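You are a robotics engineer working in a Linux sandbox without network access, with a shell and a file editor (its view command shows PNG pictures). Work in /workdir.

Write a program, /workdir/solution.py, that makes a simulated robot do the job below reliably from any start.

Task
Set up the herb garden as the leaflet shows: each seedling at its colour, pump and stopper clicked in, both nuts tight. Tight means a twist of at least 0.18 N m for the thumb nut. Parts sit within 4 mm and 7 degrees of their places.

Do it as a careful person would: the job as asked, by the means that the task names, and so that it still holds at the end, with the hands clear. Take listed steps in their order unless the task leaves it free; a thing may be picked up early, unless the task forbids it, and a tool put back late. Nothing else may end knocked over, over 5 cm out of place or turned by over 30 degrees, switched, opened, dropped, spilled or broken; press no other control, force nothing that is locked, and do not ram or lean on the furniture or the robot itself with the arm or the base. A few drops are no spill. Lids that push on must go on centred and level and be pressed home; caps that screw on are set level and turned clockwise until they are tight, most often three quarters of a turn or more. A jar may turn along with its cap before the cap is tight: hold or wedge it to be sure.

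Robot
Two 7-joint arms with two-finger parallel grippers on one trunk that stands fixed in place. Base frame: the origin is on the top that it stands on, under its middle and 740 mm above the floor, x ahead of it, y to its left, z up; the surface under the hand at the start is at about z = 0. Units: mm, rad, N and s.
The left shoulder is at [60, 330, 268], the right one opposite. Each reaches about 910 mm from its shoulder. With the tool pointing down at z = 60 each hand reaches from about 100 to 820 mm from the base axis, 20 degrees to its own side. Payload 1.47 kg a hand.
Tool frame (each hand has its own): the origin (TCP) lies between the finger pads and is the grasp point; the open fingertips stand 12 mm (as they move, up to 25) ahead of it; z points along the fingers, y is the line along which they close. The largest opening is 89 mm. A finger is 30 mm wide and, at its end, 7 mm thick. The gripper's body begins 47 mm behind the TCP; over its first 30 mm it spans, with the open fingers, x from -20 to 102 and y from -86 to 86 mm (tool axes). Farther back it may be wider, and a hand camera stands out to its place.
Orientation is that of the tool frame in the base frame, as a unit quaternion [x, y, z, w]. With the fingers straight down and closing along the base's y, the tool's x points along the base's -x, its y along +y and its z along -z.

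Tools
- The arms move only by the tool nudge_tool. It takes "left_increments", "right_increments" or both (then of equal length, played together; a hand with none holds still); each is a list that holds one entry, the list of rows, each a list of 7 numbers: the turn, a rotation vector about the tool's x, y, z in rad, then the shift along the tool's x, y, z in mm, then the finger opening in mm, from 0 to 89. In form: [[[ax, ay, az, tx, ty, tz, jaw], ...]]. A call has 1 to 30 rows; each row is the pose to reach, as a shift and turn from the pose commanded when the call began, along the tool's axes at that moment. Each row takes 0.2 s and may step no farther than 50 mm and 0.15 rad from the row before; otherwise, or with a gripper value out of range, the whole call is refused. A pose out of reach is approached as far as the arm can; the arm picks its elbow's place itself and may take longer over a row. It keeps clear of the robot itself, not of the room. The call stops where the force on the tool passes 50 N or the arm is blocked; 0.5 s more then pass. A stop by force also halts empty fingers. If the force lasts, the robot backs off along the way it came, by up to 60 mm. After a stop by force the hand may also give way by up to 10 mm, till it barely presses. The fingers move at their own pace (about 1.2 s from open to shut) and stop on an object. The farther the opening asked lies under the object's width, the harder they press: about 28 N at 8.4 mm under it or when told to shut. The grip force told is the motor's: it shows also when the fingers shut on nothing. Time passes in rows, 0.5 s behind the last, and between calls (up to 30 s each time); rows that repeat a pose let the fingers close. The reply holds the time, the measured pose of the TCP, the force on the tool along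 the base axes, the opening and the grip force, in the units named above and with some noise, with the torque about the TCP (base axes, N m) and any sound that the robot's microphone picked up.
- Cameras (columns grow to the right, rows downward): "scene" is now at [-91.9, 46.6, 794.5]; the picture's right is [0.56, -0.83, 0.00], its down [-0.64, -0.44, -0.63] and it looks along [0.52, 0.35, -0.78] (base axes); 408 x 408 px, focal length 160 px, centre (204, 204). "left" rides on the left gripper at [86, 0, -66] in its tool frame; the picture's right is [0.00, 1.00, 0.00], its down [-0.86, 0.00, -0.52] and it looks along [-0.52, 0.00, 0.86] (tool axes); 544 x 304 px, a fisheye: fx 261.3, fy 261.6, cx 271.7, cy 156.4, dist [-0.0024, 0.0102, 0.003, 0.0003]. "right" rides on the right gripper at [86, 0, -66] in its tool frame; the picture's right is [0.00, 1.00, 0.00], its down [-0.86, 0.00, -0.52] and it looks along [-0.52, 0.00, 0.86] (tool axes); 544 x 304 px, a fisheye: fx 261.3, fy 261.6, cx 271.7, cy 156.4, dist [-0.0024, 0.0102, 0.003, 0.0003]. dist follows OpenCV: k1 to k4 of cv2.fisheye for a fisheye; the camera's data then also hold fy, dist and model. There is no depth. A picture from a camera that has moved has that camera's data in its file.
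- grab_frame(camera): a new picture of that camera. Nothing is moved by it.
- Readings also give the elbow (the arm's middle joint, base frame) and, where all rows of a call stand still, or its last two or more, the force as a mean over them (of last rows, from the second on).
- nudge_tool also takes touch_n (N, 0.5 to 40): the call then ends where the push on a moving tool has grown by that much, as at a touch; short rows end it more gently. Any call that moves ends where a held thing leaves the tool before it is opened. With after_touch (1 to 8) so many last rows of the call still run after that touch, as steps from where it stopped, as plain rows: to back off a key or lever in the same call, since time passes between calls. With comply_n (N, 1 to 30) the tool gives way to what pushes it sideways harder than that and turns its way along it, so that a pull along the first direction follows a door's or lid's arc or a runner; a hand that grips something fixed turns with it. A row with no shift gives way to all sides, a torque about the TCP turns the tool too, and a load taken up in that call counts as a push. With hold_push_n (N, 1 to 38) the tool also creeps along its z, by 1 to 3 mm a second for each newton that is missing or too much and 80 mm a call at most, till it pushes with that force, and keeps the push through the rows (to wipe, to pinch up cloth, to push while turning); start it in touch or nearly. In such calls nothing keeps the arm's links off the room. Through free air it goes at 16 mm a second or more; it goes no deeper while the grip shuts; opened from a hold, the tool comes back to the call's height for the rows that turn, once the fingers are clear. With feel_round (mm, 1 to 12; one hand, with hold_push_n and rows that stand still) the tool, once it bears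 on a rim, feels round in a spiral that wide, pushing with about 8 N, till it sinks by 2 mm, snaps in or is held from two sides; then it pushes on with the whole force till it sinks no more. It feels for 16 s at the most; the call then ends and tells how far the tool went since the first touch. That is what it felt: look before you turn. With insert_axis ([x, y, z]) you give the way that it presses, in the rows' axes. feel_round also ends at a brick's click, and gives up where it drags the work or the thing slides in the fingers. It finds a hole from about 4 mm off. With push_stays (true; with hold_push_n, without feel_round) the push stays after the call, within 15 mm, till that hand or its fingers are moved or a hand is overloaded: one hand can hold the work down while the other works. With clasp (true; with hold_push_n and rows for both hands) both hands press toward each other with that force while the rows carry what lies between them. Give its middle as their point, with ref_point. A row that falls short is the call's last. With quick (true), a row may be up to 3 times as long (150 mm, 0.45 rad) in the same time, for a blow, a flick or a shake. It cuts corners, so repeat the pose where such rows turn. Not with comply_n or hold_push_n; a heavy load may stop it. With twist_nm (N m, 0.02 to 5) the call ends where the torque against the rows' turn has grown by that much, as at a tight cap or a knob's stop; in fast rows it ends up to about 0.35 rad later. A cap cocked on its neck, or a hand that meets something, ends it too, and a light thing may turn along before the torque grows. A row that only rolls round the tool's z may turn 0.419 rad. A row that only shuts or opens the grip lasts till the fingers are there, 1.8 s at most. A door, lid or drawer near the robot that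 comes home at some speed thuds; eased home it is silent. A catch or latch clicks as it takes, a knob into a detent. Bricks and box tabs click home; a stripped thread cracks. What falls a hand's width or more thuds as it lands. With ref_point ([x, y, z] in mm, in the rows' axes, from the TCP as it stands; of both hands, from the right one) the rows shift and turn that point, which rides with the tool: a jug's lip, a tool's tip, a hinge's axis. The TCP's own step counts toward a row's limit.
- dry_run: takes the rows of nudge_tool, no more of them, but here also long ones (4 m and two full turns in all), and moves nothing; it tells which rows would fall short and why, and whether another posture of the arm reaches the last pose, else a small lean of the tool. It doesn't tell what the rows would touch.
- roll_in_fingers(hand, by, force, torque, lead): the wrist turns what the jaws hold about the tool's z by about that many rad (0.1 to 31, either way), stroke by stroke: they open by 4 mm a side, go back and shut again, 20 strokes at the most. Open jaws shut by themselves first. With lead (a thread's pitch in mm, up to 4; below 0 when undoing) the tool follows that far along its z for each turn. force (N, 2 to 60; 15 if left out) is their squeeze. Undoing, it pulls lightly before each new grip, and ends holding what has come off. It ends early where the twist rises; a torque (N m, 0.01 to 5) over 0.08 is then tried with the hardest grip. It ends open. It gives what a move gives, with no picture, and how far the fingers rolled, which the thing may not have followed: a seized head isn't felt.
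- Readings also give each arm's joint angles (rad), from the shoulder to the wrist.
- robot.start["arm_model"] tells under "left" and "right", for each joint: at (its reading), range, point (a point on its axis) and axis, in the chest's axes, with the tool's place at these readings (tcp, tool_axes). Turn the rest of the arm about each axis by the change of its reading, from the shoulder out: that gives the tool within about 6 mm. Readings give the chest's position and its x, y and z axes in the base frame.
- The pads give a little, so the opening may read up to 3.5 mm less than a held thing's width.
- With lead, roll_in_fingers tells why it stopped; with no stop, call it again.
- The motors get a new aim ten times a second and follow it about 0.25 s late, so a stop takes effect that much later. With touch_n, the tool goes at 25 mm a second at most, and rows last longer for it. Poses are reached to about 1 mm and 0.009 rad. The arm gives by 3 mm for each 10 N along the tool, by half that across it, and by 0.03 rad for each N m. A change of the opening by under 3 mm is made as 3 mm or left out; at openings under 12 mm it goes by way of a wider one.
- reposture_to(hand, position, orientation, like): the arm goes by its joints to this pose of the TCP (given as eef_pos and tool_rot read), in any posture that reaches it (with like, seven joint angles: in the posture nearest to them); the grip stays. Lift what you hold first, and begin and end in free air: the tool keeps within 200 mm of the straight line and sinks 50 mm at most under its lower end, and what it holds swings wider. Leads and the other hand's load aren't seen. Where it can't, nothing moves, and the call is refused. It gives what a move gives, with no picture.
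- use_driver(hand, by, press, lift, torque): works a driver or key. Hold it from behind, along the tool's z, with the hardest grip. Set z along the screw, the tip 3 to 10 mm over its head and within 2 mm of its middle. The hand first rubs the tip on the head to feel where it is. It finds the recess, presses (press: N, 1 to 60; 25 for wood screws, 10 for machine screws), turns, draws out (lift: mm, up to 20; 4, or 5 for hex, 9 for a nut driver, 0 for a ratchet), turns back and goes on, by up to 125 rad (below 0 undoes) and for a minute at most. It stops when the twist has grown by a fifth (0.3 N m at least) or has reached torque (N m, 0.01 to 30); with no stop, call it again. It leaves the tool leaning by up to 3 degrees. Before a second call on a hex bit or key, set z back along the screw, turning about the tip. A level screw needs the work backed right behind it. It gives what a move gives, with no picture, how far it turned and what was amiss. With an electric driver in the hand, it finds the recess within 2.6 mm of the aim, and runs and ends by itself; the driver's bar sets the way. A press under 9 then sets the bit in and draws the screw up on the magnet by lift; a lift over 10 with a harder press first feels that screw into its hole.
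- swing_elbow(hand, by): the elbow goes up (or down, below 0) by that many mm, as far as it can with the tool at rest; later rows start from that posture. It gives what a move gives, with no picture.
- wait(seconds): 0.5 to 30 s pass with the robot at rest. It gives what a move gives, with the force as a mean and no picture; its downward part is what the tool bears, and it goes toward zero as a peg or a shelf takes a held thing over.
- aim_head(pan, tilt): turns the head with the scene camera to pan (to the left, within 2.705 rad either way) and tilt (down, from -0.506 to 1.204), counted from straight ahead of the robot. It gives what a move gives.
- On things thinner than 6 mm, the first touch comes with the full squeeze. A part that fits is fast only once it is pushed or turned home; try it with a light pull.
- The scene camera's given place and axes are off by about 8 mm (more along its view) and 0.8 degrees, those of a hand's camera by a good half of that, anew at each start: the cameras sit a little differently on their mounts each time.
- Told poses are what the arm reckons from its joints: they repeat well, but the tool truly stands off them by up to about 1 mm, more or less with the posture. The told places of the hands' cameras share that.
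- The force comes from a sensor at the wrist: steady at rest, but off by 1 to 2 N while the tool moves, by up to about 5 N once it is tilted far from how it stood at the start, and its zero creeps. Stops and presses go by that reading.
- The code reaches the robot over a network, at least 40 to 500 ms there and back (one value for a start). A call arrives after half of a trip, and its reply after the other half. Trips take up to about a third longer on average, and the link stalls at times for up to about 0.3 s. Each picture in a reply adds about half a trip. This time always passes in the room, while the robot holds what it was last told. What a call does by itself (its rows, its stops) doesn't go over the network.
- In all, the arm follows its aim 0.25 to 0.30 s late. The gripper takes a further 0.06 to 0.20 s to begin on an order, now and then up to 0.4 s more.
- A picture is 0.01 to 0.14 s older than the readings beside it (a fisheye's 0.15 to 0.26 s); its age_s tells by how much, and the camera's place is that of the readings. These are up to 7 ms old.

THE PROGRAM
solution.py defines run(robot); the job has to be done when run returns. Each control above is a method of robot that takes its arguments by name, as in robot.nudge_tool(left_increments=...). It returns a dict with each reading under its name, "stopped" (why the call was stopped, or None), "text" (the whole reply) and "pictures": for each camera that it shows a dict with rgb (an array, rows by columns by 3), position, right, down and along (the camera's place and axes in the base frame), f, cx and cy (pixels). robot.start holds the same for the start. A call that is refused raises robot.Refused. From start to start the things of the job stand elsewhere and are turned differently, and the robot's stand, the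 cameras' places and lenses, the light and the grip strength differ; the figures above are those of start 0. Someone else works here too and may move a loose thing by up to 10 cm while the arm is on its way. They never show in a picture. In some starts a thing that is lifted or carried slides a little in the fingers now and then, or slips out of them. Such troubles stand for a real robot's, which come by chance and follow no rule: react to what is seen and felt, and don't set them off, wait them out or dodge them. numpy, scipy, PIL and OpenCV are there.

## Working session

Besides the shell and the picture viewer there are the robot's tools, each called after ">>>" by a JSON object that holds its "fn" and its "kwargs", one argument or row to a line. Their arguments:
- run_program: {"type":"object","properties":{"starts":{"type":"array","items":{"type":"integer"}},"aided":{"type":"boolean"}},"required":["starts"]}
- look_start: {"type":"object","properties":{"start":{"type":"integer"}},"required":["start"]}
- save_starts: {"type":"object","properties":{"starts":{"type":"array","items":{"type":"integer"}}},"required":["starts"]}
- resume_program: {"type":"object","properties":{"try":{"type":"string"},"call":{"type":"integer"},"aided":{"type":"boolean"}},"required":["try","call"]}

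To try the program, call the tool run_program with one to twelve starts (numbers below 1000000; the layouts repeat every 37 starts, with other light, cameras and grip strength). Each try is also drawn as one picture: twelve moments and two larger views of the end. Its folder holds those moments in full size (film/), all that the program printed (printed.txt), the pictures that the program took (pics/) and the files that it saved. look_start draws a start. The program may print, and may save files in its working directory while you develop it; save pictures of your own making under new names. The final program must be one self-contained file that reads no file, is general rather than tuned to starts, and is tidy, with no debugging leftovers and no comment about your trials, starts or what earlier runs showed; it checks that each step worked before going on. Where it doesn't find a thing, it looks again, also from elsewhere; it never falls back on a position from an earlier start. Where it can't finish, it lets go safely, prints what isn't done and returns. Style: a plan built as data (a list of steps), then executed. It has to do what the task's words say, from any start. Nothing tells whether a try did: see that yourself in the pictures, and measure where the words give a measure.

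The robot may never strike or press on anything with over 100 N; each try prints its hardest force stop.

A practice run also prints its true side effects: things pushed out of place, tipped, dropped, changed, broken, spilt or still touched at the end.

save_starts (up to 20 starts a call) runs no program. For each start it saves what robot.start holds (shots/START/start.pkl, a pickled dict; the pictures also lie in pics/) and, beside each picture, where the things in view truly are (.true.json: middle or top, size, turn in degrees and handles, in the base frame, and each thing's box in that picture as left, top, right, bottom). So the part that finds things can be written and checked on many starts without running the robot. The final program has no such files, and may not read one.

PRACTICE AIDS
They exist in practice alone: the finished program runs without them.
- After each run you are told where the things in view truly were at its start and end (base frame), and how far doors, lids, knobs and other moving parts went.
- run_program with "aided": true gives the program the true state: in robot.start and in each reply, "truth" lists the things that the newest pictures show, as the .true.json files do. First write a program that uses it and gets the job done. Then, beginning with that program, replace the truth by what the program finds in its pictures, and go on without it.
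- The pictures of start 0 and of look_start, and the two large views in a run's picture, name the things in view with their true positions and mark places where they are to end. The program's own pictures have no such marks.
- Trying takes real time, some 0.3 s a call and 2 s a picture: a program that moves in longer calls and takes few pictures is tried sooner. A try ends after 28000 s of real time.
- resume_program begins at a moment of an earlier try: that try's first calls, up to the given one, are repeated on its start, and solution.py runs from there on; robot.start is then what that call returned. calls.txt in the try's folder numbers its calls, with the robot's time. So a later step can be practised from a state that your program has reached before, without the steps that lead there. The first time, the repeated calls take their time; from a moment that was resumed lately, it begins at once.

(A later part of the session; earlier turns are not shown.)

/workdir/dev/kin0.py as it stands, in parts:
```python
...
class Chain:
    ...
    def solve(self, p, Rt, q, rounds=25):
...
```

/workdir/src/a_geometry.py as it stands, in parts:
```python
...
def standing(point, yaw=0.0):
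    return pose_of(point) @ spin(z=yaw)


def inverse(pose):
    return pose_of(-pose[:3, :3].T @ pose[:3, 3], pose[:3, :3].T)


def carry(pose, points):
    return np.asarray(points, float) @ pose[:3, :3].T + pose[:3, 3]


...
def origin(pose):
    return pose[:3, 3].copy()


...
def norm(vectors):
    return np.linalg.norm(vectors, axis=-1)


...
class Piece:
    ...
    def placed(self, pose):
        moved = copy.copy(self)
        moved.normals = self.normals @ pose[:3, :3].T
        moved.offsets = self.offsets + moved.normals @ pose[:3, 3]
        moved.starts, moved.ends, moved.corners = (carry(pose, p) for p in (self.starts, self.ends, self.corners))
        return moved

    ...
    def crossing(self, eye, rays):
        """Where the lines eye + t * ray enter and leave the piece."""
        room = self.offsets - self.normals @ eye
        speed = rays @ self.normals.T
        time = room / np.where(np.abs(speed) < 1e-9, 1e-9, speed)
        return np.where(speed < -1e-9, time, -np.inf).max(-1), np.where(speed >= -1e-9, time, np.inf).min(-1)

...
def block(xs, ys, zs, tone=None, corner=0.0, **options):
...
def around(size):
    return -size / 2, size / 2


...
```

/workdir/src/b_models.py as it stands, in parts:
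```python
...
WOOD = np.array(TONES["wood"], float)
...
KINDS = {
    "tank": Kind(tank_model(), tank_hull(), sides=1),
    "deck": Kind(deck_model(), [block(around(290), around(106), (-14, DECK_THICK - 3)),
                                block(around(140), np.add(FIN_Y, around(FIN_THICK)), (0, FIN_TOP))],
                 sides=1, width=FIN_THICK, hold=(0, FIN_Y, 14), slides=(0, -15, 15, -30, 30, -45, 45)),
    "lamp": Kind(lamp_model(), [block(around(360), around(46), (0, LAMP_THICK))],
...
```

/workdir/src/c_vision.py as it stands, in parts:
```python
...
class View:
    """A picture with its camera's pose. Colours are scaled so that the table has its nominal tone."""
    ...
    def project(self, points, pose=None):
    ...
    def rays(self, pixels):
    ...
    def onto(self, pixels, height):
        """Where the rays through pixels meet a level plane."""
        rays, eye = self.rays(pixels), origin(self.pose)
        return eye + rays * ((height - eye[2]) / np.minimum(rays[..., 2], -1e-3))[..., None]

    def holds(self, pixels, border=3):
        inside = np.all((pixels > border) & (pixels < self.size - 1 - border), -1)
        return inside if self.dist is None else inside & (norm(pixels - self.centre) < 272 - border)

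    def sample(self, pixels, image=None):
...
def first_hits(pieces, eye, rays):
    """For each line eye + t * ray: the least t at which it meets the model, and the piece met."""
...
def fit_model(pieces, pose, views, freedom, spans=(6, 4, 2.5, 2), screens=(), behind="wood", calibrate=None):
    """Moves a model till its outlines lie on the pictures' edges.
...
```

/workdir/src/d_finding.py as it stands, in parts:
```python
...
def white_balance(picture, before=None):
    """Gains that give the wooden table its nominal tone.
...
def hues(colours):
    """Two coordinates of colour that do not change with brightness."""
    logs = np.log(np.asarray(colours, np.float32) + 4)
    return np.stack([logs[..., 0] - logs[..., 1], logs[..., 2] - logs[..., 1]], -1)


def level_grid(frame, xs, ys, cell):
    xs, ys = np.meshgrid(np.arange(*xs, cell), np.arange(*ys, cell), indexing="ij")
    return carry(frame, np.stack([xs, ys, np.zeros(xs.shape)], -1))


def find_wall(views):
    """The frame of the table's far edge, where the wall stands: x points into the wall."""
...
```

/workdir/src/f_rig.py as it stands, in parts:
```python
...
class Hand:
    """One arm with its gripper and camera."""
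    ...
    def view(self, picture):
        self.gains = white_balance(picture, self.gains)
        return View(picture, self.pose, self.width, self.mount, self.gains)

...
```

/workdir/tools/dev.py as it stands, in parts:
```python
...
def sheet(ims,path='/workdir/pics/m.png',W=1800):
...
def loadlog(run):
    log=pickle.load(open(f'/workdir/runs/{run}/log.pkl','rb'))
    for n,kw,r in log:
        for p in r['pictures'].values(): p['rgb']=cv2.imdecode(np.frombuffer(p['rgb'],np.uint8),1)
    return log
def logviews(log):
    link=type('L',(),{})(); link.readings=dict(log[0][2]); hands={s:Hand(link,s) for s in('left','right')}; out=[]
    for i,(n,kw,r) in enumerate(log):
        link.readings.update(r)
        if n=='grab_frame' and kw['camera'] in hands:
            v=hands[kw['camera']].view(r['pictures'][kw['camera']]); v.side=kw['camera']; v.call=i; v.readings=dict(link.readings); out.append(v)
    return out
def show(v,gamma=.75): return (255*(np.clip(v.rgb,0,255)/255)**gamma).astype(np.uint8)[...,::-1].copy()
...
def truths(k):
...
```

```bash
cd /workdir && cat dev/base0.py dev/exp1.py dev/exp2.py; cat shots/0/pics/000_scene.true.json | head -c 2500; cat runs/011_start3/printed.txt | head -60
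```

```text
import numpy as np, cv2, json, pickle, time
from scipy.spatial.transform import Rotation as Rot
CAM=np.array([86.,0,-66])
def down(yaw=0,pitch=0):
    """yaw 0: camera looks to +x. pitch: fingers tilt toward the look direction"""
    return Rot.from_euler('z',yaw).as_matrix()@Rot.from_euler('y',-pitch).as_matrix()@np.diag([-1.,1,-1])
class Bot:
    def __init__(s,robot):
        s.r=robot; s.st=dict(robot.start); s.jaw={h:s.st[h+'_gripper_width'] for h in('left','right')}; s.n=0
    def upd(s,rep):
        s.calls=getattr(s,'calls',0)+1
        if s.calls>500: raise RuntimeError('budget')
        s.st.update(rep); s.last=rep; return rep
    def pos(s,h): return np.array(s.st[h+'_eef_pos'],float)
    def R(s,h): return Rot.from_quat(s.st[h+'_tool_rot']).as_matrix()
    def rows(s,h,p,R=None,jaw=None,step=40,astep=0.12):
        p0,R0=s.pos(h),s.R(h)
        R=R0 if R is None else R
        if jaw is not None: s.jaw[h]=jaw
        d=R0.T@(np.array(p,float)-p0); a=Rot.from_matrix(R0.T@R).as_rotvec()
        n=int(max(1,np.ceil(np.linalg.norm(d)/step),np.ceil(np.linalg.norm(a)/astep)))
        return [[*map(float,a*i/n),*map(float,d*i/n),float(min(89,s.jaw[h]))] for i in range(1,n+1)]
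    def go(s,h,p,R=None,jaw=None,step=40,hold=0,**kw):
        for _ in range(2):
            rows=s.rows(h,p,R,jaw,step); rows+=[rows[-1]]*hold
            rep=s.upd(s.r.nudge_tool(**{h+'_increments':[rows[:30]]},**kw))
            if rep['stopped']: print('STOP',h,rep['stopped'][:70])
            if len(rows)<=30 or rep['stopped']: break
        if any('out of reach' in k for k in rep): print('OOR',h,np.round(p),[v for k,v in rep.items() if 'out of reach' in k])
        return rep
    def look(s,h,target,dist,yaw=0,pitch=0,name=None,ang=0.546):
        R=down(yaw,pitch); al=R@np.array([-np.sin(ang),0,np.cos(ang)])
        p=np.array(target)-al*dist-R@CAM
        rep=s.go(h,p,R,hold=2); print(name,'want',p.round(1),'at',s.pos(h),s.st[h+'_joint angles'])
        return s.snap(h,name)
    def snap(s,c,name=None):
        rep=s.upd(s.r.grab_frame(camera=c)); p=rep['pictures'][c]; s.n+=1
        if name:
            cv2.imwrite(f'v_{name}.png',p['rgb'][...,::-1]); json.dump({k:(v.tolist() if hasattr(v,'tolist') else v) for k,v in p.items() if k!='rgb'},open(f'v_{name}.json','w'))
        return p
def tr(b,name,k=0):
    return [t for t in b.st['truth'] if name in t['name']][k]
def Dk(x,y,z): 
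    a=D(0.8); return np.array([346.3+x*np.cos(a)-y*np.sin(a),347.3+x*np.sin(a)+y*np.cos(a),14+z])
def via(b,h,p,R):
    if not b.jump(h,p,R): b.go(h,p,R)
def near(b,name,p):
    ts=[t for t in b.st['truth'] if name in t['name']]
    if ts:
        t=min(ts,key=lambda t:np.linalg.norm(np.array(t['centre'])-p)); print('   truth',t['name'],t['centre'],t['yaw'],t['tilt'],t['foot_top_z'])
def run(robot):
    global TC,TY
    b=Bot2(robot); h='left'; TC=np.array([241,77.9,0]); TY=D(120.35)
    R=down(D(0.8),D(25)); w=12; zt=R[:,2]
    zc=13.5+tip(w)*np.cos(D(25))+15*np.sin(D(25))
    p=Dk(-30,41.6,zc); R=down(D(180.8),D(-25))
    b.go(h,[389,45,400]); via(b,h,p-zt*100+Z*200,R); b.grip(h,26); b.go(h,p-zt*100,R,touch_n=10); b.snap(h,'d0')
    b.go(h,p-zt*30,R,touch_n=10); b.go(h,p,R,step=10,touch_n=6); show(b,h,'at deck'); b.snap(h,'d1')
    b.grip(h,0); show(b,h,'grip'); b.go(h,p+Z*15,R,step=5,hold=2); show(b,h,'lift'); b.snap(h,'d2'); truth(b,'planting')
    b.go(h,p+[0,-30,60],R);b.go(h,p+[0,-30,290],R,hold=2); show(b,h,'lift'); b.snap(h,'d3'); truth(b,'planting')
    R=down(TY+np.pi,D(-25)); p=T(-30,41.6,58+zc)
    b.go(h,[330,150,330],down(D(240),D(-25))); b.go(h,p+Z*220,R); b.go(h,p+Z*30,R,hold=2); b.snap(h,'d4'); truth(b,'planting'); show(b,h,'over'); print(b.st['left_joint angles'])
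    b.go(h,p-Z*8,R,step=2,touch_n=4); show(b,h,'touch'); print('want',p); b.snap(h,'d5'); truth(b,'planting')
    b.grip(h,24); show(b,h,'open'); b.go(h,b.pos(h)+Z*200,hold=2); b.snap(h,'d6'); truth(b,'planting'); truth(b,'tank')
    via(b,h,[150,650,380],down(D(180))); h='right'
    R=down(D(77+180)); p=np.array([358,-212.6,13+25.])
    via(b,h,p+Z*200,R); b.grip(h,30); b.go(h,p+Z*30,R,hold=2); b.snap(h,'s0'); b.go(h,p,R,step=10,touch_n=6); show(b,h,'at stopper')
    b.grip(h,0); show(b,h,'grip'); b.go(h,p+Z*200,R,hold=2); b.snap(h,'s1'); truth(b,'stopper')
    R=down(D(200)); p=T(122,0,64-9.75+38)
    via(b,h,p+Z*150,R); b.go(h,p+Z*18,R,hold=2); b.snap(h,'s2'); b.go(h,p-Z*3,R,step=2,touch_n=4); show(b,h,'touch'); print('want',p)
    for f in(8,14,20,26,32,38):
        r=press(b,h,f); show(b,h,f'press{f}')
        if r.get('heard'): break
    b.snap(h,'s3'); b.go(h,b.pos(h),R); b.grip(h,30); b.go(h,b.pos(h)+Z*120,hold=2); b.snap(h,'s4'); truth(b,'stopper'); truth(b,'planting'); truth(b,'tank')
    for k,(c,x) in enumerate([((394,-470),-98),((168,-217),-40),((580,-257),18)]):
        bear=np.arctan2(c[1]+330,c[0]-60); R=down(bear+np.pi); p=np.array([*c,41.5+tip(47)])
        if k==1: R=down(bear+np.pi,D(20)); p=p+[0,0,4]-R[:,2]*[20,20,0]
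        via(b,h,p+Z*200,R)
        b.grip(h,62); b.go(h,p+Z*30,R,hold=2); b.snap(h,f'b{k}0'); b.go(h,p,R,step=10,touch_n=6); show(b,h,'at basket')
        b.grip(h,[45,43,30,45][k]); show(b,h,'grip'); b.go(h,p+Z*200,R,hold=2); b.snap(h,f'b{k}1'); near(b,'basket',b.pos(h))
        dR=Rot.from_euler('z',TY+np.pi/2-bear-np.pi).as_matrix(); R=dR@R; p=T(x,2,64-40.5)+dR@(p-[*c,0])
        via(b,h,p+Z*200,R); b.go(h,p+Z*50,R,hold=2); b.snap(h,f'b{k}2'); b.go(h,p-Z*3,R,step=4,touch_n=4); show(b,h,'touch'); print('want',p)
        b.grip(h,54); b.go(h,b.pos(h)+Z*120,hold=2); b.snap(h,f'b{k}3'); near(b,'basket',b.pos(h))
    for k,(n,c,x) in enumerate([('basil',(352,-355,4),-98),('thyme',(244,-355,4),-40),('mint',(515,-468,0),18)]):
        R=down(np.pi); p=np.array(c)+[0,0,52+tip(33)]
        if k<2: R=down(np.pi/2)
        via(b,h,p+Z*200,R)
        b.grip(h,56); b.go(h,p+Z*50,R,hold=2); b.snap(h,f'h{k}0'); b.go(h,p,R,step=10,touch_n=6); show(b,h,'at '+n)
        b.grip(h,[32,30,20][k]); show(b,h,'grip'); b.go(h,p+Z*200,R,hold=2); b.snap(h,f'h{k}1'); near(b,n,b.pos(h))
        R=down(TY+np.pi); p=T(x,2,26+52+tip(33))
        via(b,h,p+Z*200,R); b.go(h,p+Z*55,R,hold=2); b.snap(h,f'h{k}2'); b.go(h,p-Z*6,R,step=4,touch_n=3); show(b,h,'touch'); print('want',p); near(b,n,b.pos(h))
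        b.grip(h,46); b.go(h,b.pos(h)+Z*120,hold=2); b.snap(h,f'h{k}3'); near(b,n,b.pos(h))
import re
def row(b,h,p,R,w=40):
    p0,R0=b.pos(h),b.R(h)
    return [*map(float,Rot.from_matrix(R0.T@R).as_rotvec()),*map(float,R0.T@(np.array(p,float)-p0)),w]
def probe(b,h,p0,p1,R,w=40,raw=False):
    t=time.time(); r=b.r.dry_run(**{h+'_increments':[[row(b,h,p0,R,w),row(b,h,p1,R,w)]]})
    if raw: print({k:v for k,v in r.items() if k!='pictures'},time.time()-t)
    return r['text']
def brief(t,L):
    m=re.findall(r'row (\d+): ([^;]*); short by ([\d.]+) mm',t)
    return [(a,w[-14:],round(L+float(s))) for a,w,s in m] or t[:60]
def run(robot):
    b=Bot2(robot); h='left'
    b.go('right',[478,-390,400]); b.jump('right',[60,-760,420],down(D(90)))
    b.go(h,[389,45,400])
    B=np.array([60,330,0.]); e=np.array([1,0,0.])
    probe(b,h,B+e*400+Z*200,B+e*50+Z*200,down(0.5),raw=True)
    for rel in(180,90,25):
      b.jump(h,B+e*400+Z*400,down(D(rel)))
      for pitch in ((0,20,40) if rel==180 else (0,) if rel==90 else (0,-20,-40)):
        print(rel,pitch,[(z,brief(probe(b,h,B+e*400+Z*z,B+e*20+Z*z,down(D(rel),D(pitch))),20)) for z in(40,100,190,240,330)])
    for rel in(180,90,25):
      b.jump(h,[400,100,400],down(D(rel-90)))
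      print('pole',rel,[(z,brief(probe(b,h,[300,0,z],[0,0,z],down(D(rel-180))),0)) for z in(40,100,190,330,450)])
    b.jump(h,[300,0,400],down(D(90)))
    for yaw in(90,0,180):
      print('other',yaw,[(z,brief(probe(b,h,[200,-50,z],[60,-330,z],down(D(yaw))),0)) for z in(40,100,190,330)])
    b.jump(h,[60,760,420],down(D(-90))); h='right'
    b.jump(h,[400,-100,400],down(D(180)))
    for yaw in(120,200,270):
      print('other',yaw,[(z,brief(probe(b,h,[300,80,z],[60,330,z],down(D(yaw))),0)) for z in(40,100,190,240)])
{"time_s": 0.0, "things": [{"name": "herb garden tank", "centre": [161.0, 575.0, 35.0], "size": [356.0, 117.0, 70.0], "yaw": 91.0, "tilt": 0, "foot_top_z": [0.0, 70.0], "box": [126, 201, 149, 232]}, {"name": "planting deck", "centre": [344.0, 875.0, 26.0], "size": [290.0, 106.0, 24.0], "yaw": 2.0, "tilt": 0, "foot_top_z": [14.0, 38.0]}, {"name": "net basket", "centre": [349.0, 465.0, 26.0], "size": [46.0, 46.0, 51.0], "yaw": -6.0, "tilt": 0, "foot_top_z": [0.0, 51.0]}, {"name": "basil seedling", "centre": [352.0, 145.0, 47.0], "size": [33.0, 33.0, 86.0], "yaw": -90.0, "tilt": 0, "foot_top_z": [4.0, 90.0], "box": [233, 226, 240, 236]}, {"name": "net basket", "centre": [124.0, 225.0, 26.0], "size": [46.0, 46.0, 51.0], "yaw": -143.0, "tilt": 0, "foot_top_z": [0.0, 51.0], "box": [194, 254, 204, 265]}, {"name": "thyme seedling", "centre": [213.0, 67.0, 43.0], "size": [33.0, 33.0, 86.0], "yaw": -91.0, "tilt": 0, "foot_top_z": [0.0, 86.0], "box": [234, 257, 242, 268]}, {"name": "net basket", "centre": [631.0, 183.0, 26.0], "size": [46.0, 46.0, 51.0], "yaw": 172.0, "tilt": 0, "foot_top_z": [0.0, 51.0], "box": [247, 193, 255, 202]}, {"name": "mint seedling", "centre": [489.0, 77.0, 43.0], "size": [33.0, 33.0, 86.0], "yaw": -167.0, "tilt": 0, "foot_top_z": [0.0, 86.0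], "box": [255, 215, 262, 225]}, {"name": "net basket", "centre": [377.0, 267.0, 26.0], "size": [46.0, 46.0, 51.0], "yaw": -20.0, "tilt": 0, "foot_top_z": [0.0, 51.0], "box": [214, 214, 223, 224]}, {"name": "sage seedling", "centre": [406.0, 14.0, 43.0], "size": [33.0, 33.0, 86.0], "yaw": 127.0, "tilt": 0, "foot_top_z": [0.0, 86.0], "box": [260, 231, 268, 242]}, {"name": "lamp post", "centre": [206.0, 983.0, 115.0], "size": [16.0, 16.0, 218.0], "yaw": -55.0, "tilt": 0, "foot_top_z": [6.0, 224.0]}, {"name": "lamp post", "centre": [258.0, 1020.0, 115.0], "size": [16.0, 16.0, 218.0], "yaw": -55.0, "tilt": 0, "foot_top_z": [6.0, 224.0], "box": [105, 161, 111, 170]}, {"name": "grow lamp", "centre": [424.0, 597.0, 22.0], "size": [360.0, 46.0, 16.0], "yaw": -92.0, "tilt": 0, "foot_top_z": [14.0, 30.0], "box": [182, 190, 203, 207]}, {"name": "water pump", "centre": [248.0, 273.0, 17.0], "size": [34.0, 34.0, 46.0], "yaw": -116.0, "tilt": 90, "foot_top_z": [0.0, 34.0], "box": [201, 233, 210, 242]}, {"name": "thumb nut", "centre": [404.0, 367.0, 10.0], "size": [28.0, 28.0, 19.0], "yaw": 96.0, "tilt": 0, "foot_top_z": [0.0, 19.0]}, {"name": "thumb nut", "centre": [459.0, 290.0, 10.0], "size": [28.0, 28.0, 19.0], "yaOOR left [273. 388. 147.] ['row 5 (row 5: joint 2, 4 at its end (1 is at the shoulder); short by 20.0 mm and 0.0 rad)']
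OOR left [303. 388.  84.] ['row 1 (row 1: joint 2, 4 at its end (1 is at the shoulder); short by 25.0 mm and 0.0 rad)']
OOR left [316. 388.  56.] ['row 2 (row 2: joint 2, 4 at its end (1 is at the shoulder); short by 11.0 mm and 0.0 rad)']
at deck: t=17.8 p=[281.6 388.5 155.9] F=[-0.1, 0.1, 0.6] M=[-0.03, 0.02, 0.01] w=25.9 g=0.1 {}
grip: t=19.6 p=[281.6 388.7 155.9] F=[-0.1, 0.0, 0.7] M=[-0.01, 0.03, 0.01] w=0.0 g=22.8 {}
OOR left [316. 388.  71.] ['row 3 (row 3: joint 2, 4 at its end (1 is at the shoulder); short by 6.0 mm and 0.0 rad)']
lift: t=21.0 p=[286.7 389.9 148.3] F=[-0.2, -0.1, 0.8] M=[-0.01, 0.03, 0.01] w=0.0 g=22.7 {}
   truth planting deck [346.0, 347.0, 26.0] 1.0 0 [14.0, 38.0]
OOR left [316. 358. 116.] ['row 1 (row 1: joint 2, 4 at its end (1 is at the shoulder); short by 9.0 mm and 0.0 rad)']
lift: t=24.7 p=[315.9 357.3 346.6] F=[0.0, 0.0, 0.4] M=[0.0, 0.02, 0.0] w=0.0 g=22.9 {}
   truth planting deck [346.0, 347.0, 26.0] 1.0 0 [14.0, 38.0]
   truth planting deck [346.0, 347.0, 26.0] 1.0 0 [14.0, 38.0]
over: t=32.7 p=[220.9  30.1 130.1] F=[0.2, 0.2, 0.0] M=[0.0, 0.0, 0.03] w=0.0 g=22.8 {}
[-0.726, -0.293, 1.74, 2.239, 0.269, 1.311, 2.925]
touch: t=37.7 p=[220.2  31.   92.8] F=[0.4, 0.1, 0.1] M=[0.01, 0.02, 0.03] w=0.0 g=22.9 {}
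want [220.26   30.992 100.389]
   truth planting deck [346.0, 347.0, 26.0] 1.0 0 [14.0, 38.0]
open: t=39.4 p=[220.6  31.3  92.7] F=[1.8, 1.5, -0.2] M=[0.03, -0.05, 0.02] w=23.5 g=0.0 {}
   truth planting deck [346.0, 347.0, 26.0] 1.0 0 [14.0, 38.0]
   truth herb garden tank [238.0, 76.0, 35.0] 120.0 0 [0.0, 70.0]
at stopper: t=59.3 p=[ 357.7 -212.6   38.4] F=[0.0, -0.1, -0.1] M=[0.01, -0.01, 0.01] w=29.7 g=0.1 {}
grip: t=60.9 p=[ 357.6 -212.6   38.4] F=[0.1, 0.0, -0.1] M=[0.0, 0.01, 0.0] w=0.0 g=22.4 {}
REFUSED right [179.356 183.181 242.25 ] [[1.34 0.18 0.   1.78 0.   1.18 0.99]] [ True] it found no way there; nothing moved
OOR right [179. 183. 242.] ['row 11 (row 11: the arm would meet the other arm; short by 5.0 mm and 0.017 rad)']
OOR right [179. 183. 110.] ['row 2 (row 2: the arm would meet the other arm; short by 30.0 mm and 0.0 rad)']
OOR right [179. 183.  89.] ['row 2 (row 2: the arm would meet the other arm; short by 4.0 mm and 0.0 rad)']
touch: t=70.8 p=[182.2 180.1 207.2] F=[-0.1, -0.2, -0.1] M=[0.04, -0.02, 0.0] w=0.0 g=22.5 {}
want [179.356 183.181  92.25 ]
press8: t=73.4 p=[181.4 179.9 205.5] F=[0.0, 0.2, -0.2] M=[-0.02, 0.01, 0.0] w=0.0 g=22.8 {}
press14: t=74.7 p=[181.8 180.  199.2] F=[0.1, -0.1, -0.3] M=[0.01, 0.01, 0.0] w=0.0 g=23.3 {}
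press20: t=75.7 p=[181.7 180.  199.3] F=[0.2, 0.1, -0.3] M=[-0.01, 0.03, 0.0] w=0.0 g=22.3 {}
press26: t=76.6 p=[181.7 180.  199.3] F=[0.1, 0.2, -0.3] M=[-0.02, 0.02, 0.0] w=0.0 g=22.4 {}
press32: t=77.6 p=[181.7 180.1 199.3] F=[0.3, 0.1, -0.3] M=[-0.02, 0.04, 0.0] w=0.0 g=22.7 {}
press38: t=78.6 p=[181.7 180.  199.3] F=[0.2, 0.1, -0.3] M=[-0.01, 0.03, 0.0] w=0.0 g=23.3 {}
OOR right [182. 180. 319.] ['row 1 (row 1: the arm would meet the other arm; short by 4.0 mm and 0.0 rad)']
   truth planting deck [346.0, 347.0, 26.0] 1.0 0 [14.0, 38.0]
   truth herb garden tank [238.0, 76.0, 35.0] 120.0 0 [0.0, 70.0]
at basket: t=93.0 p=[ 394.1 -469.5   63.8] F=[0.0, 0.2, -0.1] M=[-0.03, 0.0, 0.01] w=62.1 g=0.0 {}
grip: t=94.4 p=[ 394.3 -469.5   64.1] F=[0.1, 0.2, 0.1] M=[-0.01, 0.01, 0.01] w=47.2 g=17.9 {}
   truth net basket [395.0, -471.0, 226.0] -169.0 0 [200.0, 252.0]
touch: t=105.6 p=[288.3  -7.2  85.1] F=[0.1, 0.1, -0.4] M=[-0.01, 0.01, 0.01] w=47.2 g=17.5 {}
want [288.792  -7.68   88.039]
   truth net basket [289.0, -7.0, 30.0] -116.0 0 [4.0, 55.0]
at basket: t=117.0 p=[ 172.3 -211.7   68.4] F=[-0.1, 0.4, -0.1] M=[-0.06, -0.02, 0.02] w=62.4 g=0.1 {}
grip: t=118.6 p=[ 172.2 -211.8   68.5] F=[0.0, 0.5, 0.1] M=[-0.07, 0.01, 0.02] w=47.5 g=17.9 {}
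   truth net basket [168.0, -218.0, 225.0] 26.0 1 [200.0, 251.0]
touch: t=129.6 p=[265.   45.5  89.7] F=[0.2, 0.6, 0.1] M=[-0.08, 0.02, 0.03] w=47.5 g=18.0 {}
want [265.388  45.828  92.039]
   truth net basket [262.0, 39.0, 30.0] 10.0 0 [4.0, 55.0]
at basket: t=142.2 p=[ 580.4 -256.5   64.3] F=[0.0, -0.1, 0.3] M=[0.02, 0.0, 0.01] w=61.6 g=0.0 {}
grip: t=143.8 p=[ 580.4 -256.5   64.7] F=[0.0, -0.1, 0.7] M=[0.02, 0.0, 0.01] w=47.2 g=28.0 {}
   truth net basket [579.0, -257.0, 225.0] 104.0 0 [200.0, 251.0]
touch: t=155.9 p=[230.3  92.5  84.6] F=[-0.1, -0.1, -0.1] M=[0.0, -0.01, 0.01] w=47.2 g=27.7 {}
want [230.179  92.423  88.039]
   truth net basket [232.0, 90.0, 30.0] 125.0 0 [4.0, 55.0]
at basil: t=168.3 p=[ 351.7 -354.6   80.1] F=[-0.2, -0.2, 0.2] M=[0.02, -0.03, 0.0] w=54.3 g=0.0 {}
grip: t=169.7 p=[ 351.8 -354.6   80.3] F=[-0.1, -0.1, 0.4] M=[0.02, -0.02, 0.0] w=32.4 g=0.7 {}
   truth basil seedling [353.0, -356.0, 246.0] -90.0 1 [202.0, 289.0]
touch: t=182.5 p=[289.   -8.2  96.2] F=[0.2, -0.3, -0.2] M=[0.06, 0.02, 0.02] w=32.7 g=0.1 {}
want [288.792  -7.68  102.073]
```

View /workdir/start0/pics/000_scene.png

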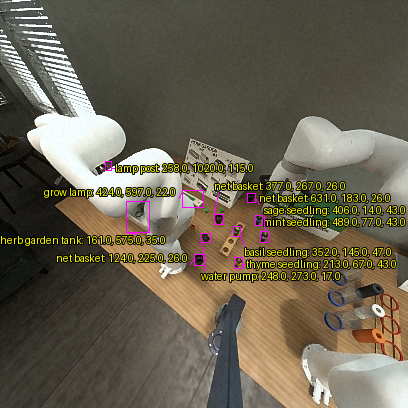

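```bash
cd /workdir && cat > /tmp/a.py <<'E'
exec(open('tools/dev.py').read())
vs=logviews(loadlog('013_start0'))
sheet([show(v) for v in vs],W=1640)
for k in range(37):
    T=truths(k); cnt={}
    for b,P,t in T: cnt[b]=cnt.get(b,0)+1
    print(k,' '.join(f"{b}{KINDS[b].count-cnt.get(b,0)}" for b in KINDS if cnt.get(b,0)!=KINDS[b].count),end=' | ')
E
python3 /tmp/a.py
```

```text
0 stopper1 | 1 stopper1 | 2 stopper1 | 3 stopper1 | 4 stopper1 | 5 stopper1 | 6 stopper1 | 7 stopper1 | 8 stopper1 | 9 stopper1 | 10 stopper1 | 11 stopper1 | 12 stopper1 | 13 stopper1 | 14 post1 | 15 stopper1 | 16 stopper1 | 17 stopper1 | 18 stopper1 | 19 stopper1 | 20 stopper1 | 21 stopper1 | 22 stopper1 | 23 stopper1 | 24 stopper1 | 25 stopper1 | 26 stopper1 | 27 stopper1 | 28 stopper1 | 29 stopper1 | 30 stopper1 | 31 stopper1 | 32 stopper1 | 33 stopper1 | 34 stopper1 | 35 post1 | 36 stopper1 | 
```

View /workdir/pics/m.png

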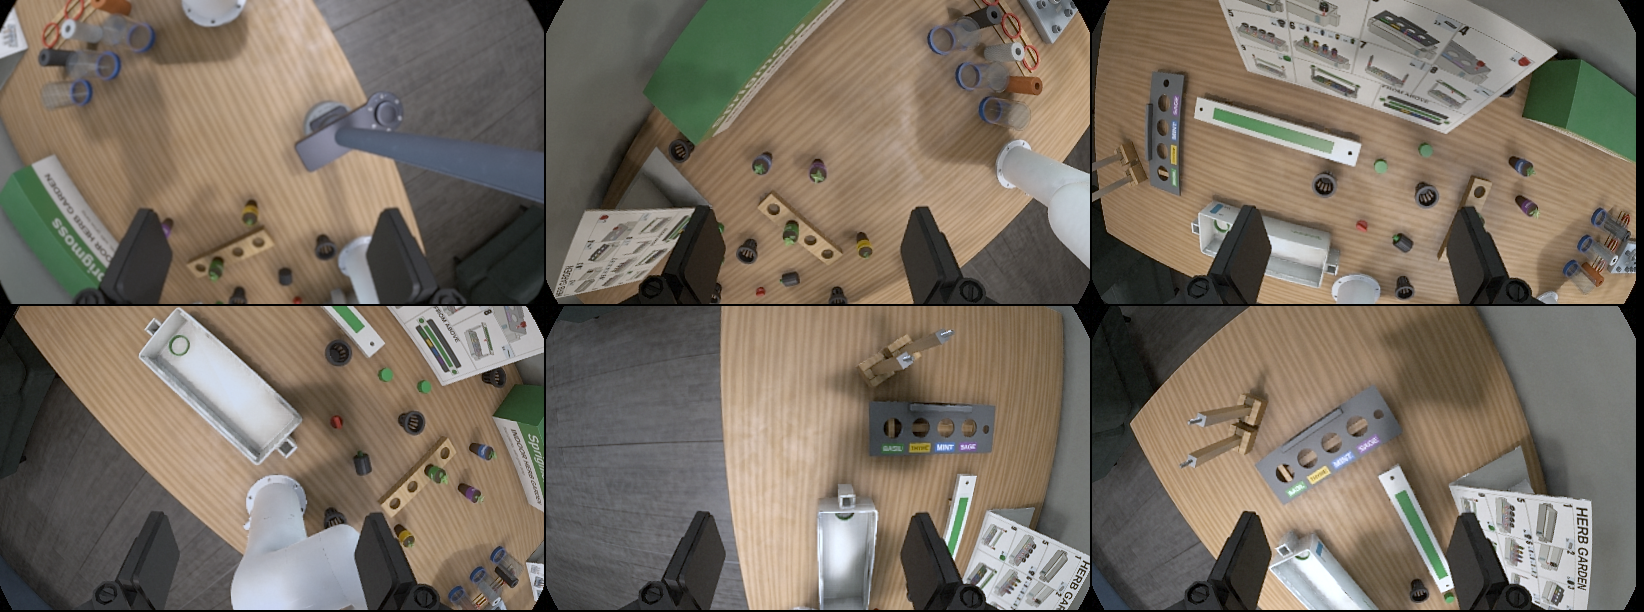

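```bash
cd /workdir && cat > /tmp/a.py <<'E'
exec(open('tools/dev.py').read())
for k in range(37):
    T=truths(k)
    s=' '.join(f"{b} t{t['tilt']} z{t['foot_top_z']}" for b,P,t in T if b in('deck','lamp') and (t['tilt'] or t['foot_top_z'][0]!=14))
    s+=' '+' '.join(f"{b} t{t['tilt']} z{t['foot_top_z']}" for b,P,t in T if b not in('deck','lamp','pump') and (t['tilt'] or t['foot_top_z'][0] not in(0,4,6)))
    s+=' '.join(f"pump t{t['tilt']}" for b,P,t in T if b=='pump' and t['tilt']!=90)
    if s.strip(): print(k,s.replace('.0',''),end=' | ')
vs=logviews(loadlog('013_start23'))
sheet([show(v) for v in vs],W=1640)
E
python3 /tmp/a.py
```

```text
2  pump t0 | 7 deck t4 z[0, 47]  | 10  pump t0 | 12  pump t0 | 13 deck t4 z[2, 50]  | 14 lamp t3 z[0, 33]  | 16 deck t3 z[5, 45]  | 17 deck t0 z[0, 24]  | 20 lamp t13 z[0, 42] pump t0 | 23 deck t5 z[0, 50] lamp t19 z[0, 38]  | 27 deck t11 z[0, 44]  | 30  pump t0 | 35 deck t5 z[0, 48]  | 
```

View /workdir/pics/m.png

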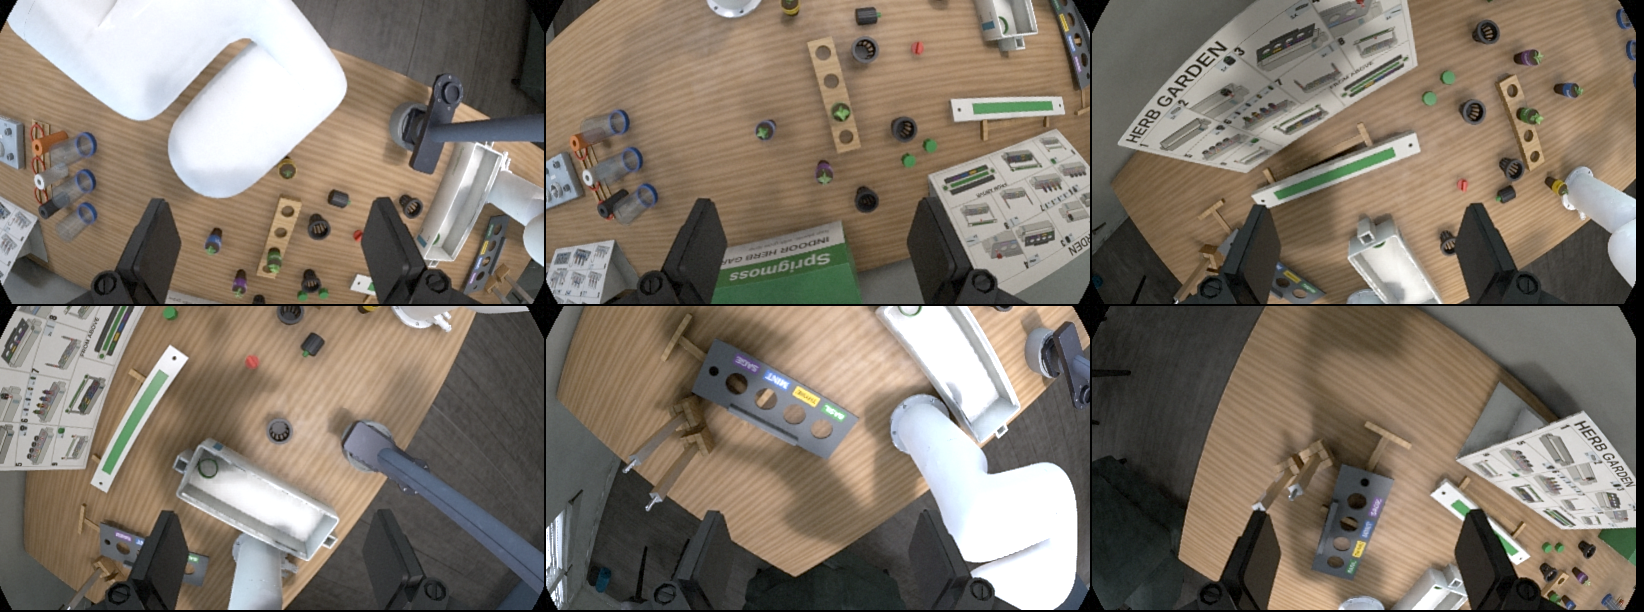

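```bash
cd /workdir && cat >> tools/dev.py <<'E'
def tri(*obs):
    A=np.zeros((3,3));b=np.zeros(3)
    for v,p in obs:
        r=v.rays(np.array(p,float)); M=np.eye(3)-np.outer(r,r); A+=M; b+=M@origin(v.pose)
    return np.linalg.solve(A,b)
def wallof(log):
    st=log[0][2]; p=st['pictures']; link=type('L',(),{})(); link.readings=dict(st)
    sc=View(p['scene'],gains=white_balance(p['scene']))
    return find_wall([sc]+[Hand(link,s).view(p[s]) for s in('left','right')]), sc.onto(sc.centre,0.)
E
cat > /tmp/a.py <<'E'
exec(open('tools/dev.py').read())
log=loadlog('013_start23'); v=logviews(log); W,mid=wallof(log); L=lambda p:carry(inverse(W),p)
print('mid',L(mid))
print('BL',L(tri((v[2],(154,172)),(v[3],(84,163)),(v[5],(365,155)))))
print('BR',L(tri((v[1],(382,175)),(v[2],(324,66)))))
print('TL',L(tri((v[2],(27,143)),(v[5],(489,106)))))
print('sup',L(v[5].onto(np.array([409,77.]),0)))
print('carton',L(v[1].onto(np.array([297,222.]),0)))
# ortho mosaics in the wall frame
out=[]
for run in('0','6','17','23','34','35'):
    log=loadlog('013_start'+run); vs=logviews(log); W,mid=wallof(log); yc=carry(inverse(W),mid)[1]
    g=level_grid(W,(-420,40),(yc-900,yc+500),2.5)[::-1,::-1]
    S=[]
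    for u in vs:
        px=u.project(g); c=u.sample(px); ok=u.holds(px); c[~ok]=np.nan; S.append(c)
    S=np.array(S); d=norm(hues(np.nan_to_num(S,nan=1))-hues(WOOD)); d[np.isnan(S[...,0])]=9
    best=np.take_along_axis(S,d.argmin(0)[None,...,None],0)[0]
    out.append((255*(np.clip(np.nan_to_num(best),0,255)/255)**.75).astype(np.uint8)[...,::-1])
sheet(out,W=1130)
E
python3 /tmp/a.py
```

```text
mid [-479.96  131.58    0.  ]
BL [-231.35  368.94    6.26]
BR [-223.11  -46.25   -6.98]
TL [-80.71 373.28 255.44]
sup [-39.82 369.3    0.  ]
carton [-169.68 -255.      0.  ]
```

View /workdir/pics/m.png

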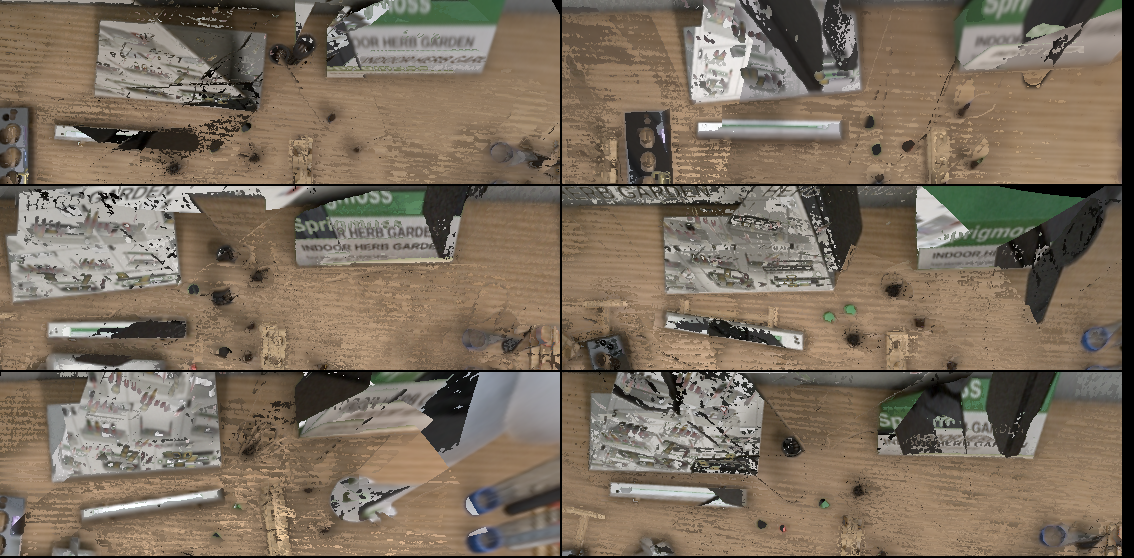

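```bash
cd /workdir && cat > /tmp/a.py <<'E'
exec(open('tools/dev.py').read())
from scipy.optimize import minimize
for run,y0 in(('0',-490),('17',-420),('35',-460)):
    log=loadlog('013_start'+run); vs=logviews(log); W,mid=wallof(log); yc=carry(inverse(W),mid)[1]
    px=np.stack(np.meshgrid(np.arange(4,540,4.),np.arange(4,300,4.)),-1).reshape(-1,2); D=[]
    for v in vs:
        p=px[v.holds(px)]; r=v.rays(p); c=v.sample(p,cv2.blur(v.rgb,(3,3))); h=hues(c); eye=origin(v.pose)
        fing=np.isfinite(first_hits(v.screens[0][0],carry(inverse(v.tool),eye),r@v.tool[:3,:3])[0])
        green=(h[:,0]<-.25)&(h[:,1]<-.15); wood=(norm(h-hues(WOOD))<.12)
        g=v.onto(p,0); wall=(carry(inverse(W),g)[:,0]>10)&(norm(h)<.15)&(c[:,1]<130)
        D.append((eye,r[~fing],(green*1.-wood-wall*.7)[~fing]))
    def f(a):
        b=block((0,a[3]),around(a[4]),(0,a[5]),pose=W@standing((a[0],a[1],0),a[2]/300)); s=0
        for eye,r,w in D:
            e,l=b.crossing(eye,r); s-=w@(np.clip((l-e)/6+.5,0,1)*(l>0))
        return s
    a=np.array([-170,yc-130+y0,0,130,390,230.])
    for _ in range(2): a=minimize(f,a,method='Nelder-Mead',options=dict(initial_simplex=np.vstack([a,a+np.eye(6)*30]),xatol=1,fatol=1)).x
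    print(run,a,f(a))
E
python3 /tmp/a.py
```

```text
0 [-148.25 -121.55    6.35  123.15  385.93  153.73] -1526.9808450555151
17 [-153.43 -153.07    6.14  124.59  390.28  156.04] -1321.097163929475
35 [-171.82 -133.59   -6.81  129.48  387.17  151.48] -1098.3887424819486
```

```bash
cd /workdir && cat > /tmp/a.py <<'E'
exec(open('tools/dev.py').read())
S={}
for run in('0','6','17','23','34','35'):
    log=loadlog('013_start'+run); vs=logviews(log); T=truths(int(run))
    T=[x for x in T if x[2]['tilt'] in(0,90)]
    big=[p.placed(P) for b,P,t in T if b in('tank','deck','lamp','nut','basket') for p in KINDS[b].model]
    for side in('left','right'):
        u=[v for v in vs if v.side==side]
        if u:
            f=fit_model(big,np.eye(4),u,np.zeros(6),spans=(5,3,2),calibrate=np.array([4,4,4,.008,.008,.008])); print(run,side,len(u),u[0].mount*[1,1,1,57,57,57],round(f.quality,2))
    for v in vs:
        eye=origin(v.pose)
        for b,P,t in T:
            m=[p.placed(P) for p in KINDS[b].model]; c=v.project(np.vstack([p.corners for p in m]))
            if not v.holds(c).all() or norm(origin(P)-eye)>700: continue
            lo,hi=c.min(0).astype(int),c.max(0).astype(int)+2
            px=np.stack(np.meshgrid(np.arange(lo[0],hi[0]),np.arange(lo[1],hi[1])),-1); r=v.rays(px.reshape(-1,2))
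            if np.isfinite(first_hits(v.screens[0][0],carry(inverse(v.tool),eye),r@v.tool[:3,:3])[0]).any(): continue
            w=first_hits(m,eye,r)[1].reshape(px.shape[:2])
            for i,p in enumerate(m):
                k=ndimage.binary_erosion(w==i)
                if k.sum()>4: S.setdefault((b,p.tone,i if b in('post',)or p.tone is None else 0),[]).append(v.sample(px[k]))
for k,L in sorted(S.items(),key=str):
    med=np.array([np.median(c,0) for c in L]); h=hues(med); g=med[:,1]
    print(k,len(L),'rgb',np.median(med,0).round(),'h1',np.percentile(h[:,0],[10,50,90]),'h2',np.percentile(h[:,1],[10,50,90]),'G',np.percentile(g,[10,50,90]).round())
E
python3 /tmp/a.py
```

```text
0 left 5 [ 2.12  0.96 -6.62  0.32  0.07 -0.  ] 0.78
0 right 1 [0.01 1.37 1.26 0.09 0.17 0.03] 0.84
6 left 2 [ 3.39 -1.46  1.95  0.42  0.02  0.42] 0.8
6 right 4 [ 3.78  2.74 -4.66  0.6  -0.02 -0.26] 0.65
17 left 4 [ -2.83   7.28 -14.63   0.21   0.49   0.4 ] 0.69
17 right 2 [ 0.91 -1.31  1.03  0.02 -0.19  0.02] 0.73
23 left 4 [-1.43  1.32 -6.12  0.15  0.24  0.33] 0.77
23 right 2 [ 3.25  2.69 -4.5  -0.26 -0.04  0.19] 0.78
34 left 4 [ 1.04 -0.09  4.26 -0.38  0.5  -0.03] 0.77
34 right 2 [-2.06 10.99 -6.02 -0.14  0.48 -0.01] 0.67
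35 left 4 [ 2.2   1.66  2.33 -0.16  0.04  0.25] 0.79
35 right 2 [-1.62  1.58  3.44 -0.26  0.07  0.06] 0.86
('basil', 'green', 0) 17 rgb [45. 58. 30.] h1 [-0.32 -0.23 -0.08] h2 [-0.69 -0.63 -0.44] G [49. 58. 64.]
('basil', 'soil', 0) 15 rgb [29. 20. 13.] h1 [0.25 0.28 0.35] h2 [-0.51 -0.43 -0.37] G [17. 20. 60.]
('basil', None, 2) 17 rgb [ 79. 103.  58.] h1 [-0.28 -0.21 -0.15] h2 [-0.58 -0.51 -0.46] G [ 70. 103. 110.]
('basket', 'black', 0) 92 rgb [32. 28. 26.] h1 [0.07 0.13 0.23] h2 [-0.26 -0.11 -0.02] G [14. 28. 49.]
('deck', 'blue', 0) 7 rgb [139. 153. 187.] h1 [-0.15 -0.13 -0.1 ] h2 [0.2  0.23 0.28] G [130. 153. 195.]
('deck', 'green', 0) 7 rgb [117. 149. 121.] h1 [-0.28 -0.24 -0.21] h2 [-0.23 -0.21 -0.16] G [107. 149. 208.]
('deck', 'grey', 0) 14 rgb [73. 77. 82.] h1 [-0.07 -0.05 -0.01] h2 [0.03 0.06 0.09] G [ 50.  77. 106.]
('deck', 'purple', 0) 7 rgb [153. 134. 191.] h1 [0.1  0.12 0.14] h2 [0.25 0.28 0.32] G [123. 134. 158.]
('deck', 'yellow', 0) 7 rgb [160. 134.  45.] h1 [0.13 0.15 0.17] h2 [-1.27 -1.04 -0.78] G [105. 134. 197.]
('lamp', 'black', 0) 1 rgb [42. 38. 26.] h1 [0.09 0.09 0.09] h2 [-0.32 -0.32 -0.32] G [38. 38. 38.]
('lamp', 'green', 0) 6 rgb [ 68. 123.  73.] h1 [-0.73 -0.56 -0.44] h2 [-0.54 -0.47 -0.43] G [100. 123. 133.]
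('lamp', 'shade', 0) 3 rgb [118. 112. 107.] h1 [0.06 0.08 0.08] h2 [-0.07 -0.04 -0.01] G [ 99. 112. 115.]
('lamp', 'white', 0) 6 rgb [195. 196. 192.] h1 [-0.03 -0.01  0.  ] h2 [-0.02 -0.    0.04] G [159. 196. 214.]
('mint', 'blue', 0) 13 rgb [47. 51. 75.] h1 [-0.17 -0.06  0.02] h2 [0.18 0.39 0.42] G [45. 51. 54.]
('mint', 'soil', 0) 12 rgb [33. 23. 19.] h1 [0.23 0.27 0.41] h2 [-0.46 -0.39 -0.19] G [16. 23. 59.]
('mint', None, 2) 13 rgb [66. 84. 52.] h1 [-0.27 -0.2  -0.11] h2 [-0.47 -0.42 -0.36] G [65. 84. 94.]
('nut', 'green', 0) 28 rgb [ 61. 113.  66.] h1 [-0.68 -0.57 -0.33] h2 [-0.59 -0.54 -0.33] G [ 92. 113. 139.]
('post', 'steel', 1) 16 rgb [90. 74. 57.] h1 [0.16 0.19 0.24] h2 [-0.35 -0.26 -0.15] G [65. 74. 82.]
('post', 'white', 0) 16 rgb [113. 113. 117.] h1 [-0.03 -0.01  0.01] h2 [0.02 0.03 0.07] G [ 77. 113. 147.]
('post', None, 2) 16 rgb [84. 85. 82.] h1 [-0.02  0.01  0.05] h2 [-0.06 -0.01  0.05] G [ 70.  85. 108.]
('pump', 'black', 0) 20 rgb [36. 35. 34.] h1 [0.02 0.04 0.09] h2 [-0.06 -0.02  0.02] G [29. 35. 43.]
('pump', 'green', 0) 10 rgb [44. 74. 43.] h1 [-0.51 -0.41 -0.21] h2 [-0.57 -0.48 -0.37] G [ 43.  74. 100.]
('sage', 'purple', 0) 17 rgb [62. 40. 63.] h1 [0.29 0.36 0.46] h2 [0.2  0.29 0.54] G [37. 40. 50.]
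('sage', 'soil', 0) 17 rgb [35. 23. 13.] h1 [0.22 0.37 0.47] h2 [-0.58 -0.38 -0.26] G [11. 23. 68.]
('sage', None, 2) 17 rgb [ 95. 100.  67.] h1 [-0.14 -0.08 -0.03] h2 [-0.41 -0.36 -0.31] G [ 76. 100. 120.]
('stopper', 'red', 0) 6 rgb [145.  52.  43.] h1 [0.6  0.99 1.18] h2 [-0.3  -0.17 -0.05] G [ 33.  52. 100.]
('thyme', 'soil', 0) 12 rgb [36. 24. 12.] h1 [0.22 0.34 0.46] h2 [-0.93 -0.5  -0.29] G [19. 24. 71.]
('thyme', 'yellow', 0) 12 rgb [104.  80.  28.] h1 [0.2  0.26 0.3 ] h2 [-1.21 -0.92 -0.61] G [ 66.  80. 100.]
('thyme', None, 2) 12 rgb [68. 66. 44.] h1 [-0.06  0.05  0.11] h2 [-0.47 -0.37 -0.29] G [56. 66. 95.]
```

```bash
cd /workdir && cat > /tmp/a.py <<'E'
exec(open('tools/dev.py').read())
SH={"wood":[(124,98,73),(80,62,45),(165,135,105)],"pine":[(150,116,68),(105,80,45)],"white":[(195,196,192),(140,140,138)],"grey":[(68,70,74),(100,101,105)],"black":[(34,32,30),(16,15,14)],
"green":[(63,115,68),(46,62,32),(75,98,56),(117,149,121)],"yellow":[(104,80,24),(160,134,45)],"blue":[(47,53,75),(125,140,187)],"purple":[(62,40,60),(153,128,185)],"red":[(145,52,43),(85,35,28)],"soil":[(36,24,14)]}
col={"wood":(130,100,70),"pine":(230,190,130),"white":(255,255,255),"grey":(128,128,128),"black":(0,0,0),"green":(0,200,0),"yellow":(255,255,0),"blue":(0,80,255),"purple":(200,0,220),"red":(255,0,0),"soil":(70,20,0)}
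def feat(c): c=np.asarray(c,np.float32); return np.concatenate([hues(c),0.25*np.log(c[...,1:2]+4)],-1)
P=feat([c for L in SH.values() for c in L]); own=np.array([col[k] for k,L in SH.items() for c in L],np.uint8)
out=[]
for run,i in(('0',3),('6',2),('17',1),('23',1),('34',4),('35',2)):
    v=logviews(loadlog('013_start'+run))[i]
    f=feat(cv2.GaussianBlur(v.rgb,(0,0),0.7)); lab=((f[...,None,:]-P)**2).sum(-1).argmin(-1)
    out+= [np.vstack([show(v),own[lab][...,::-1]])]
sheet(out,W=1640)
E
python3 /tmp/a.py
```

```text
(no output)
```

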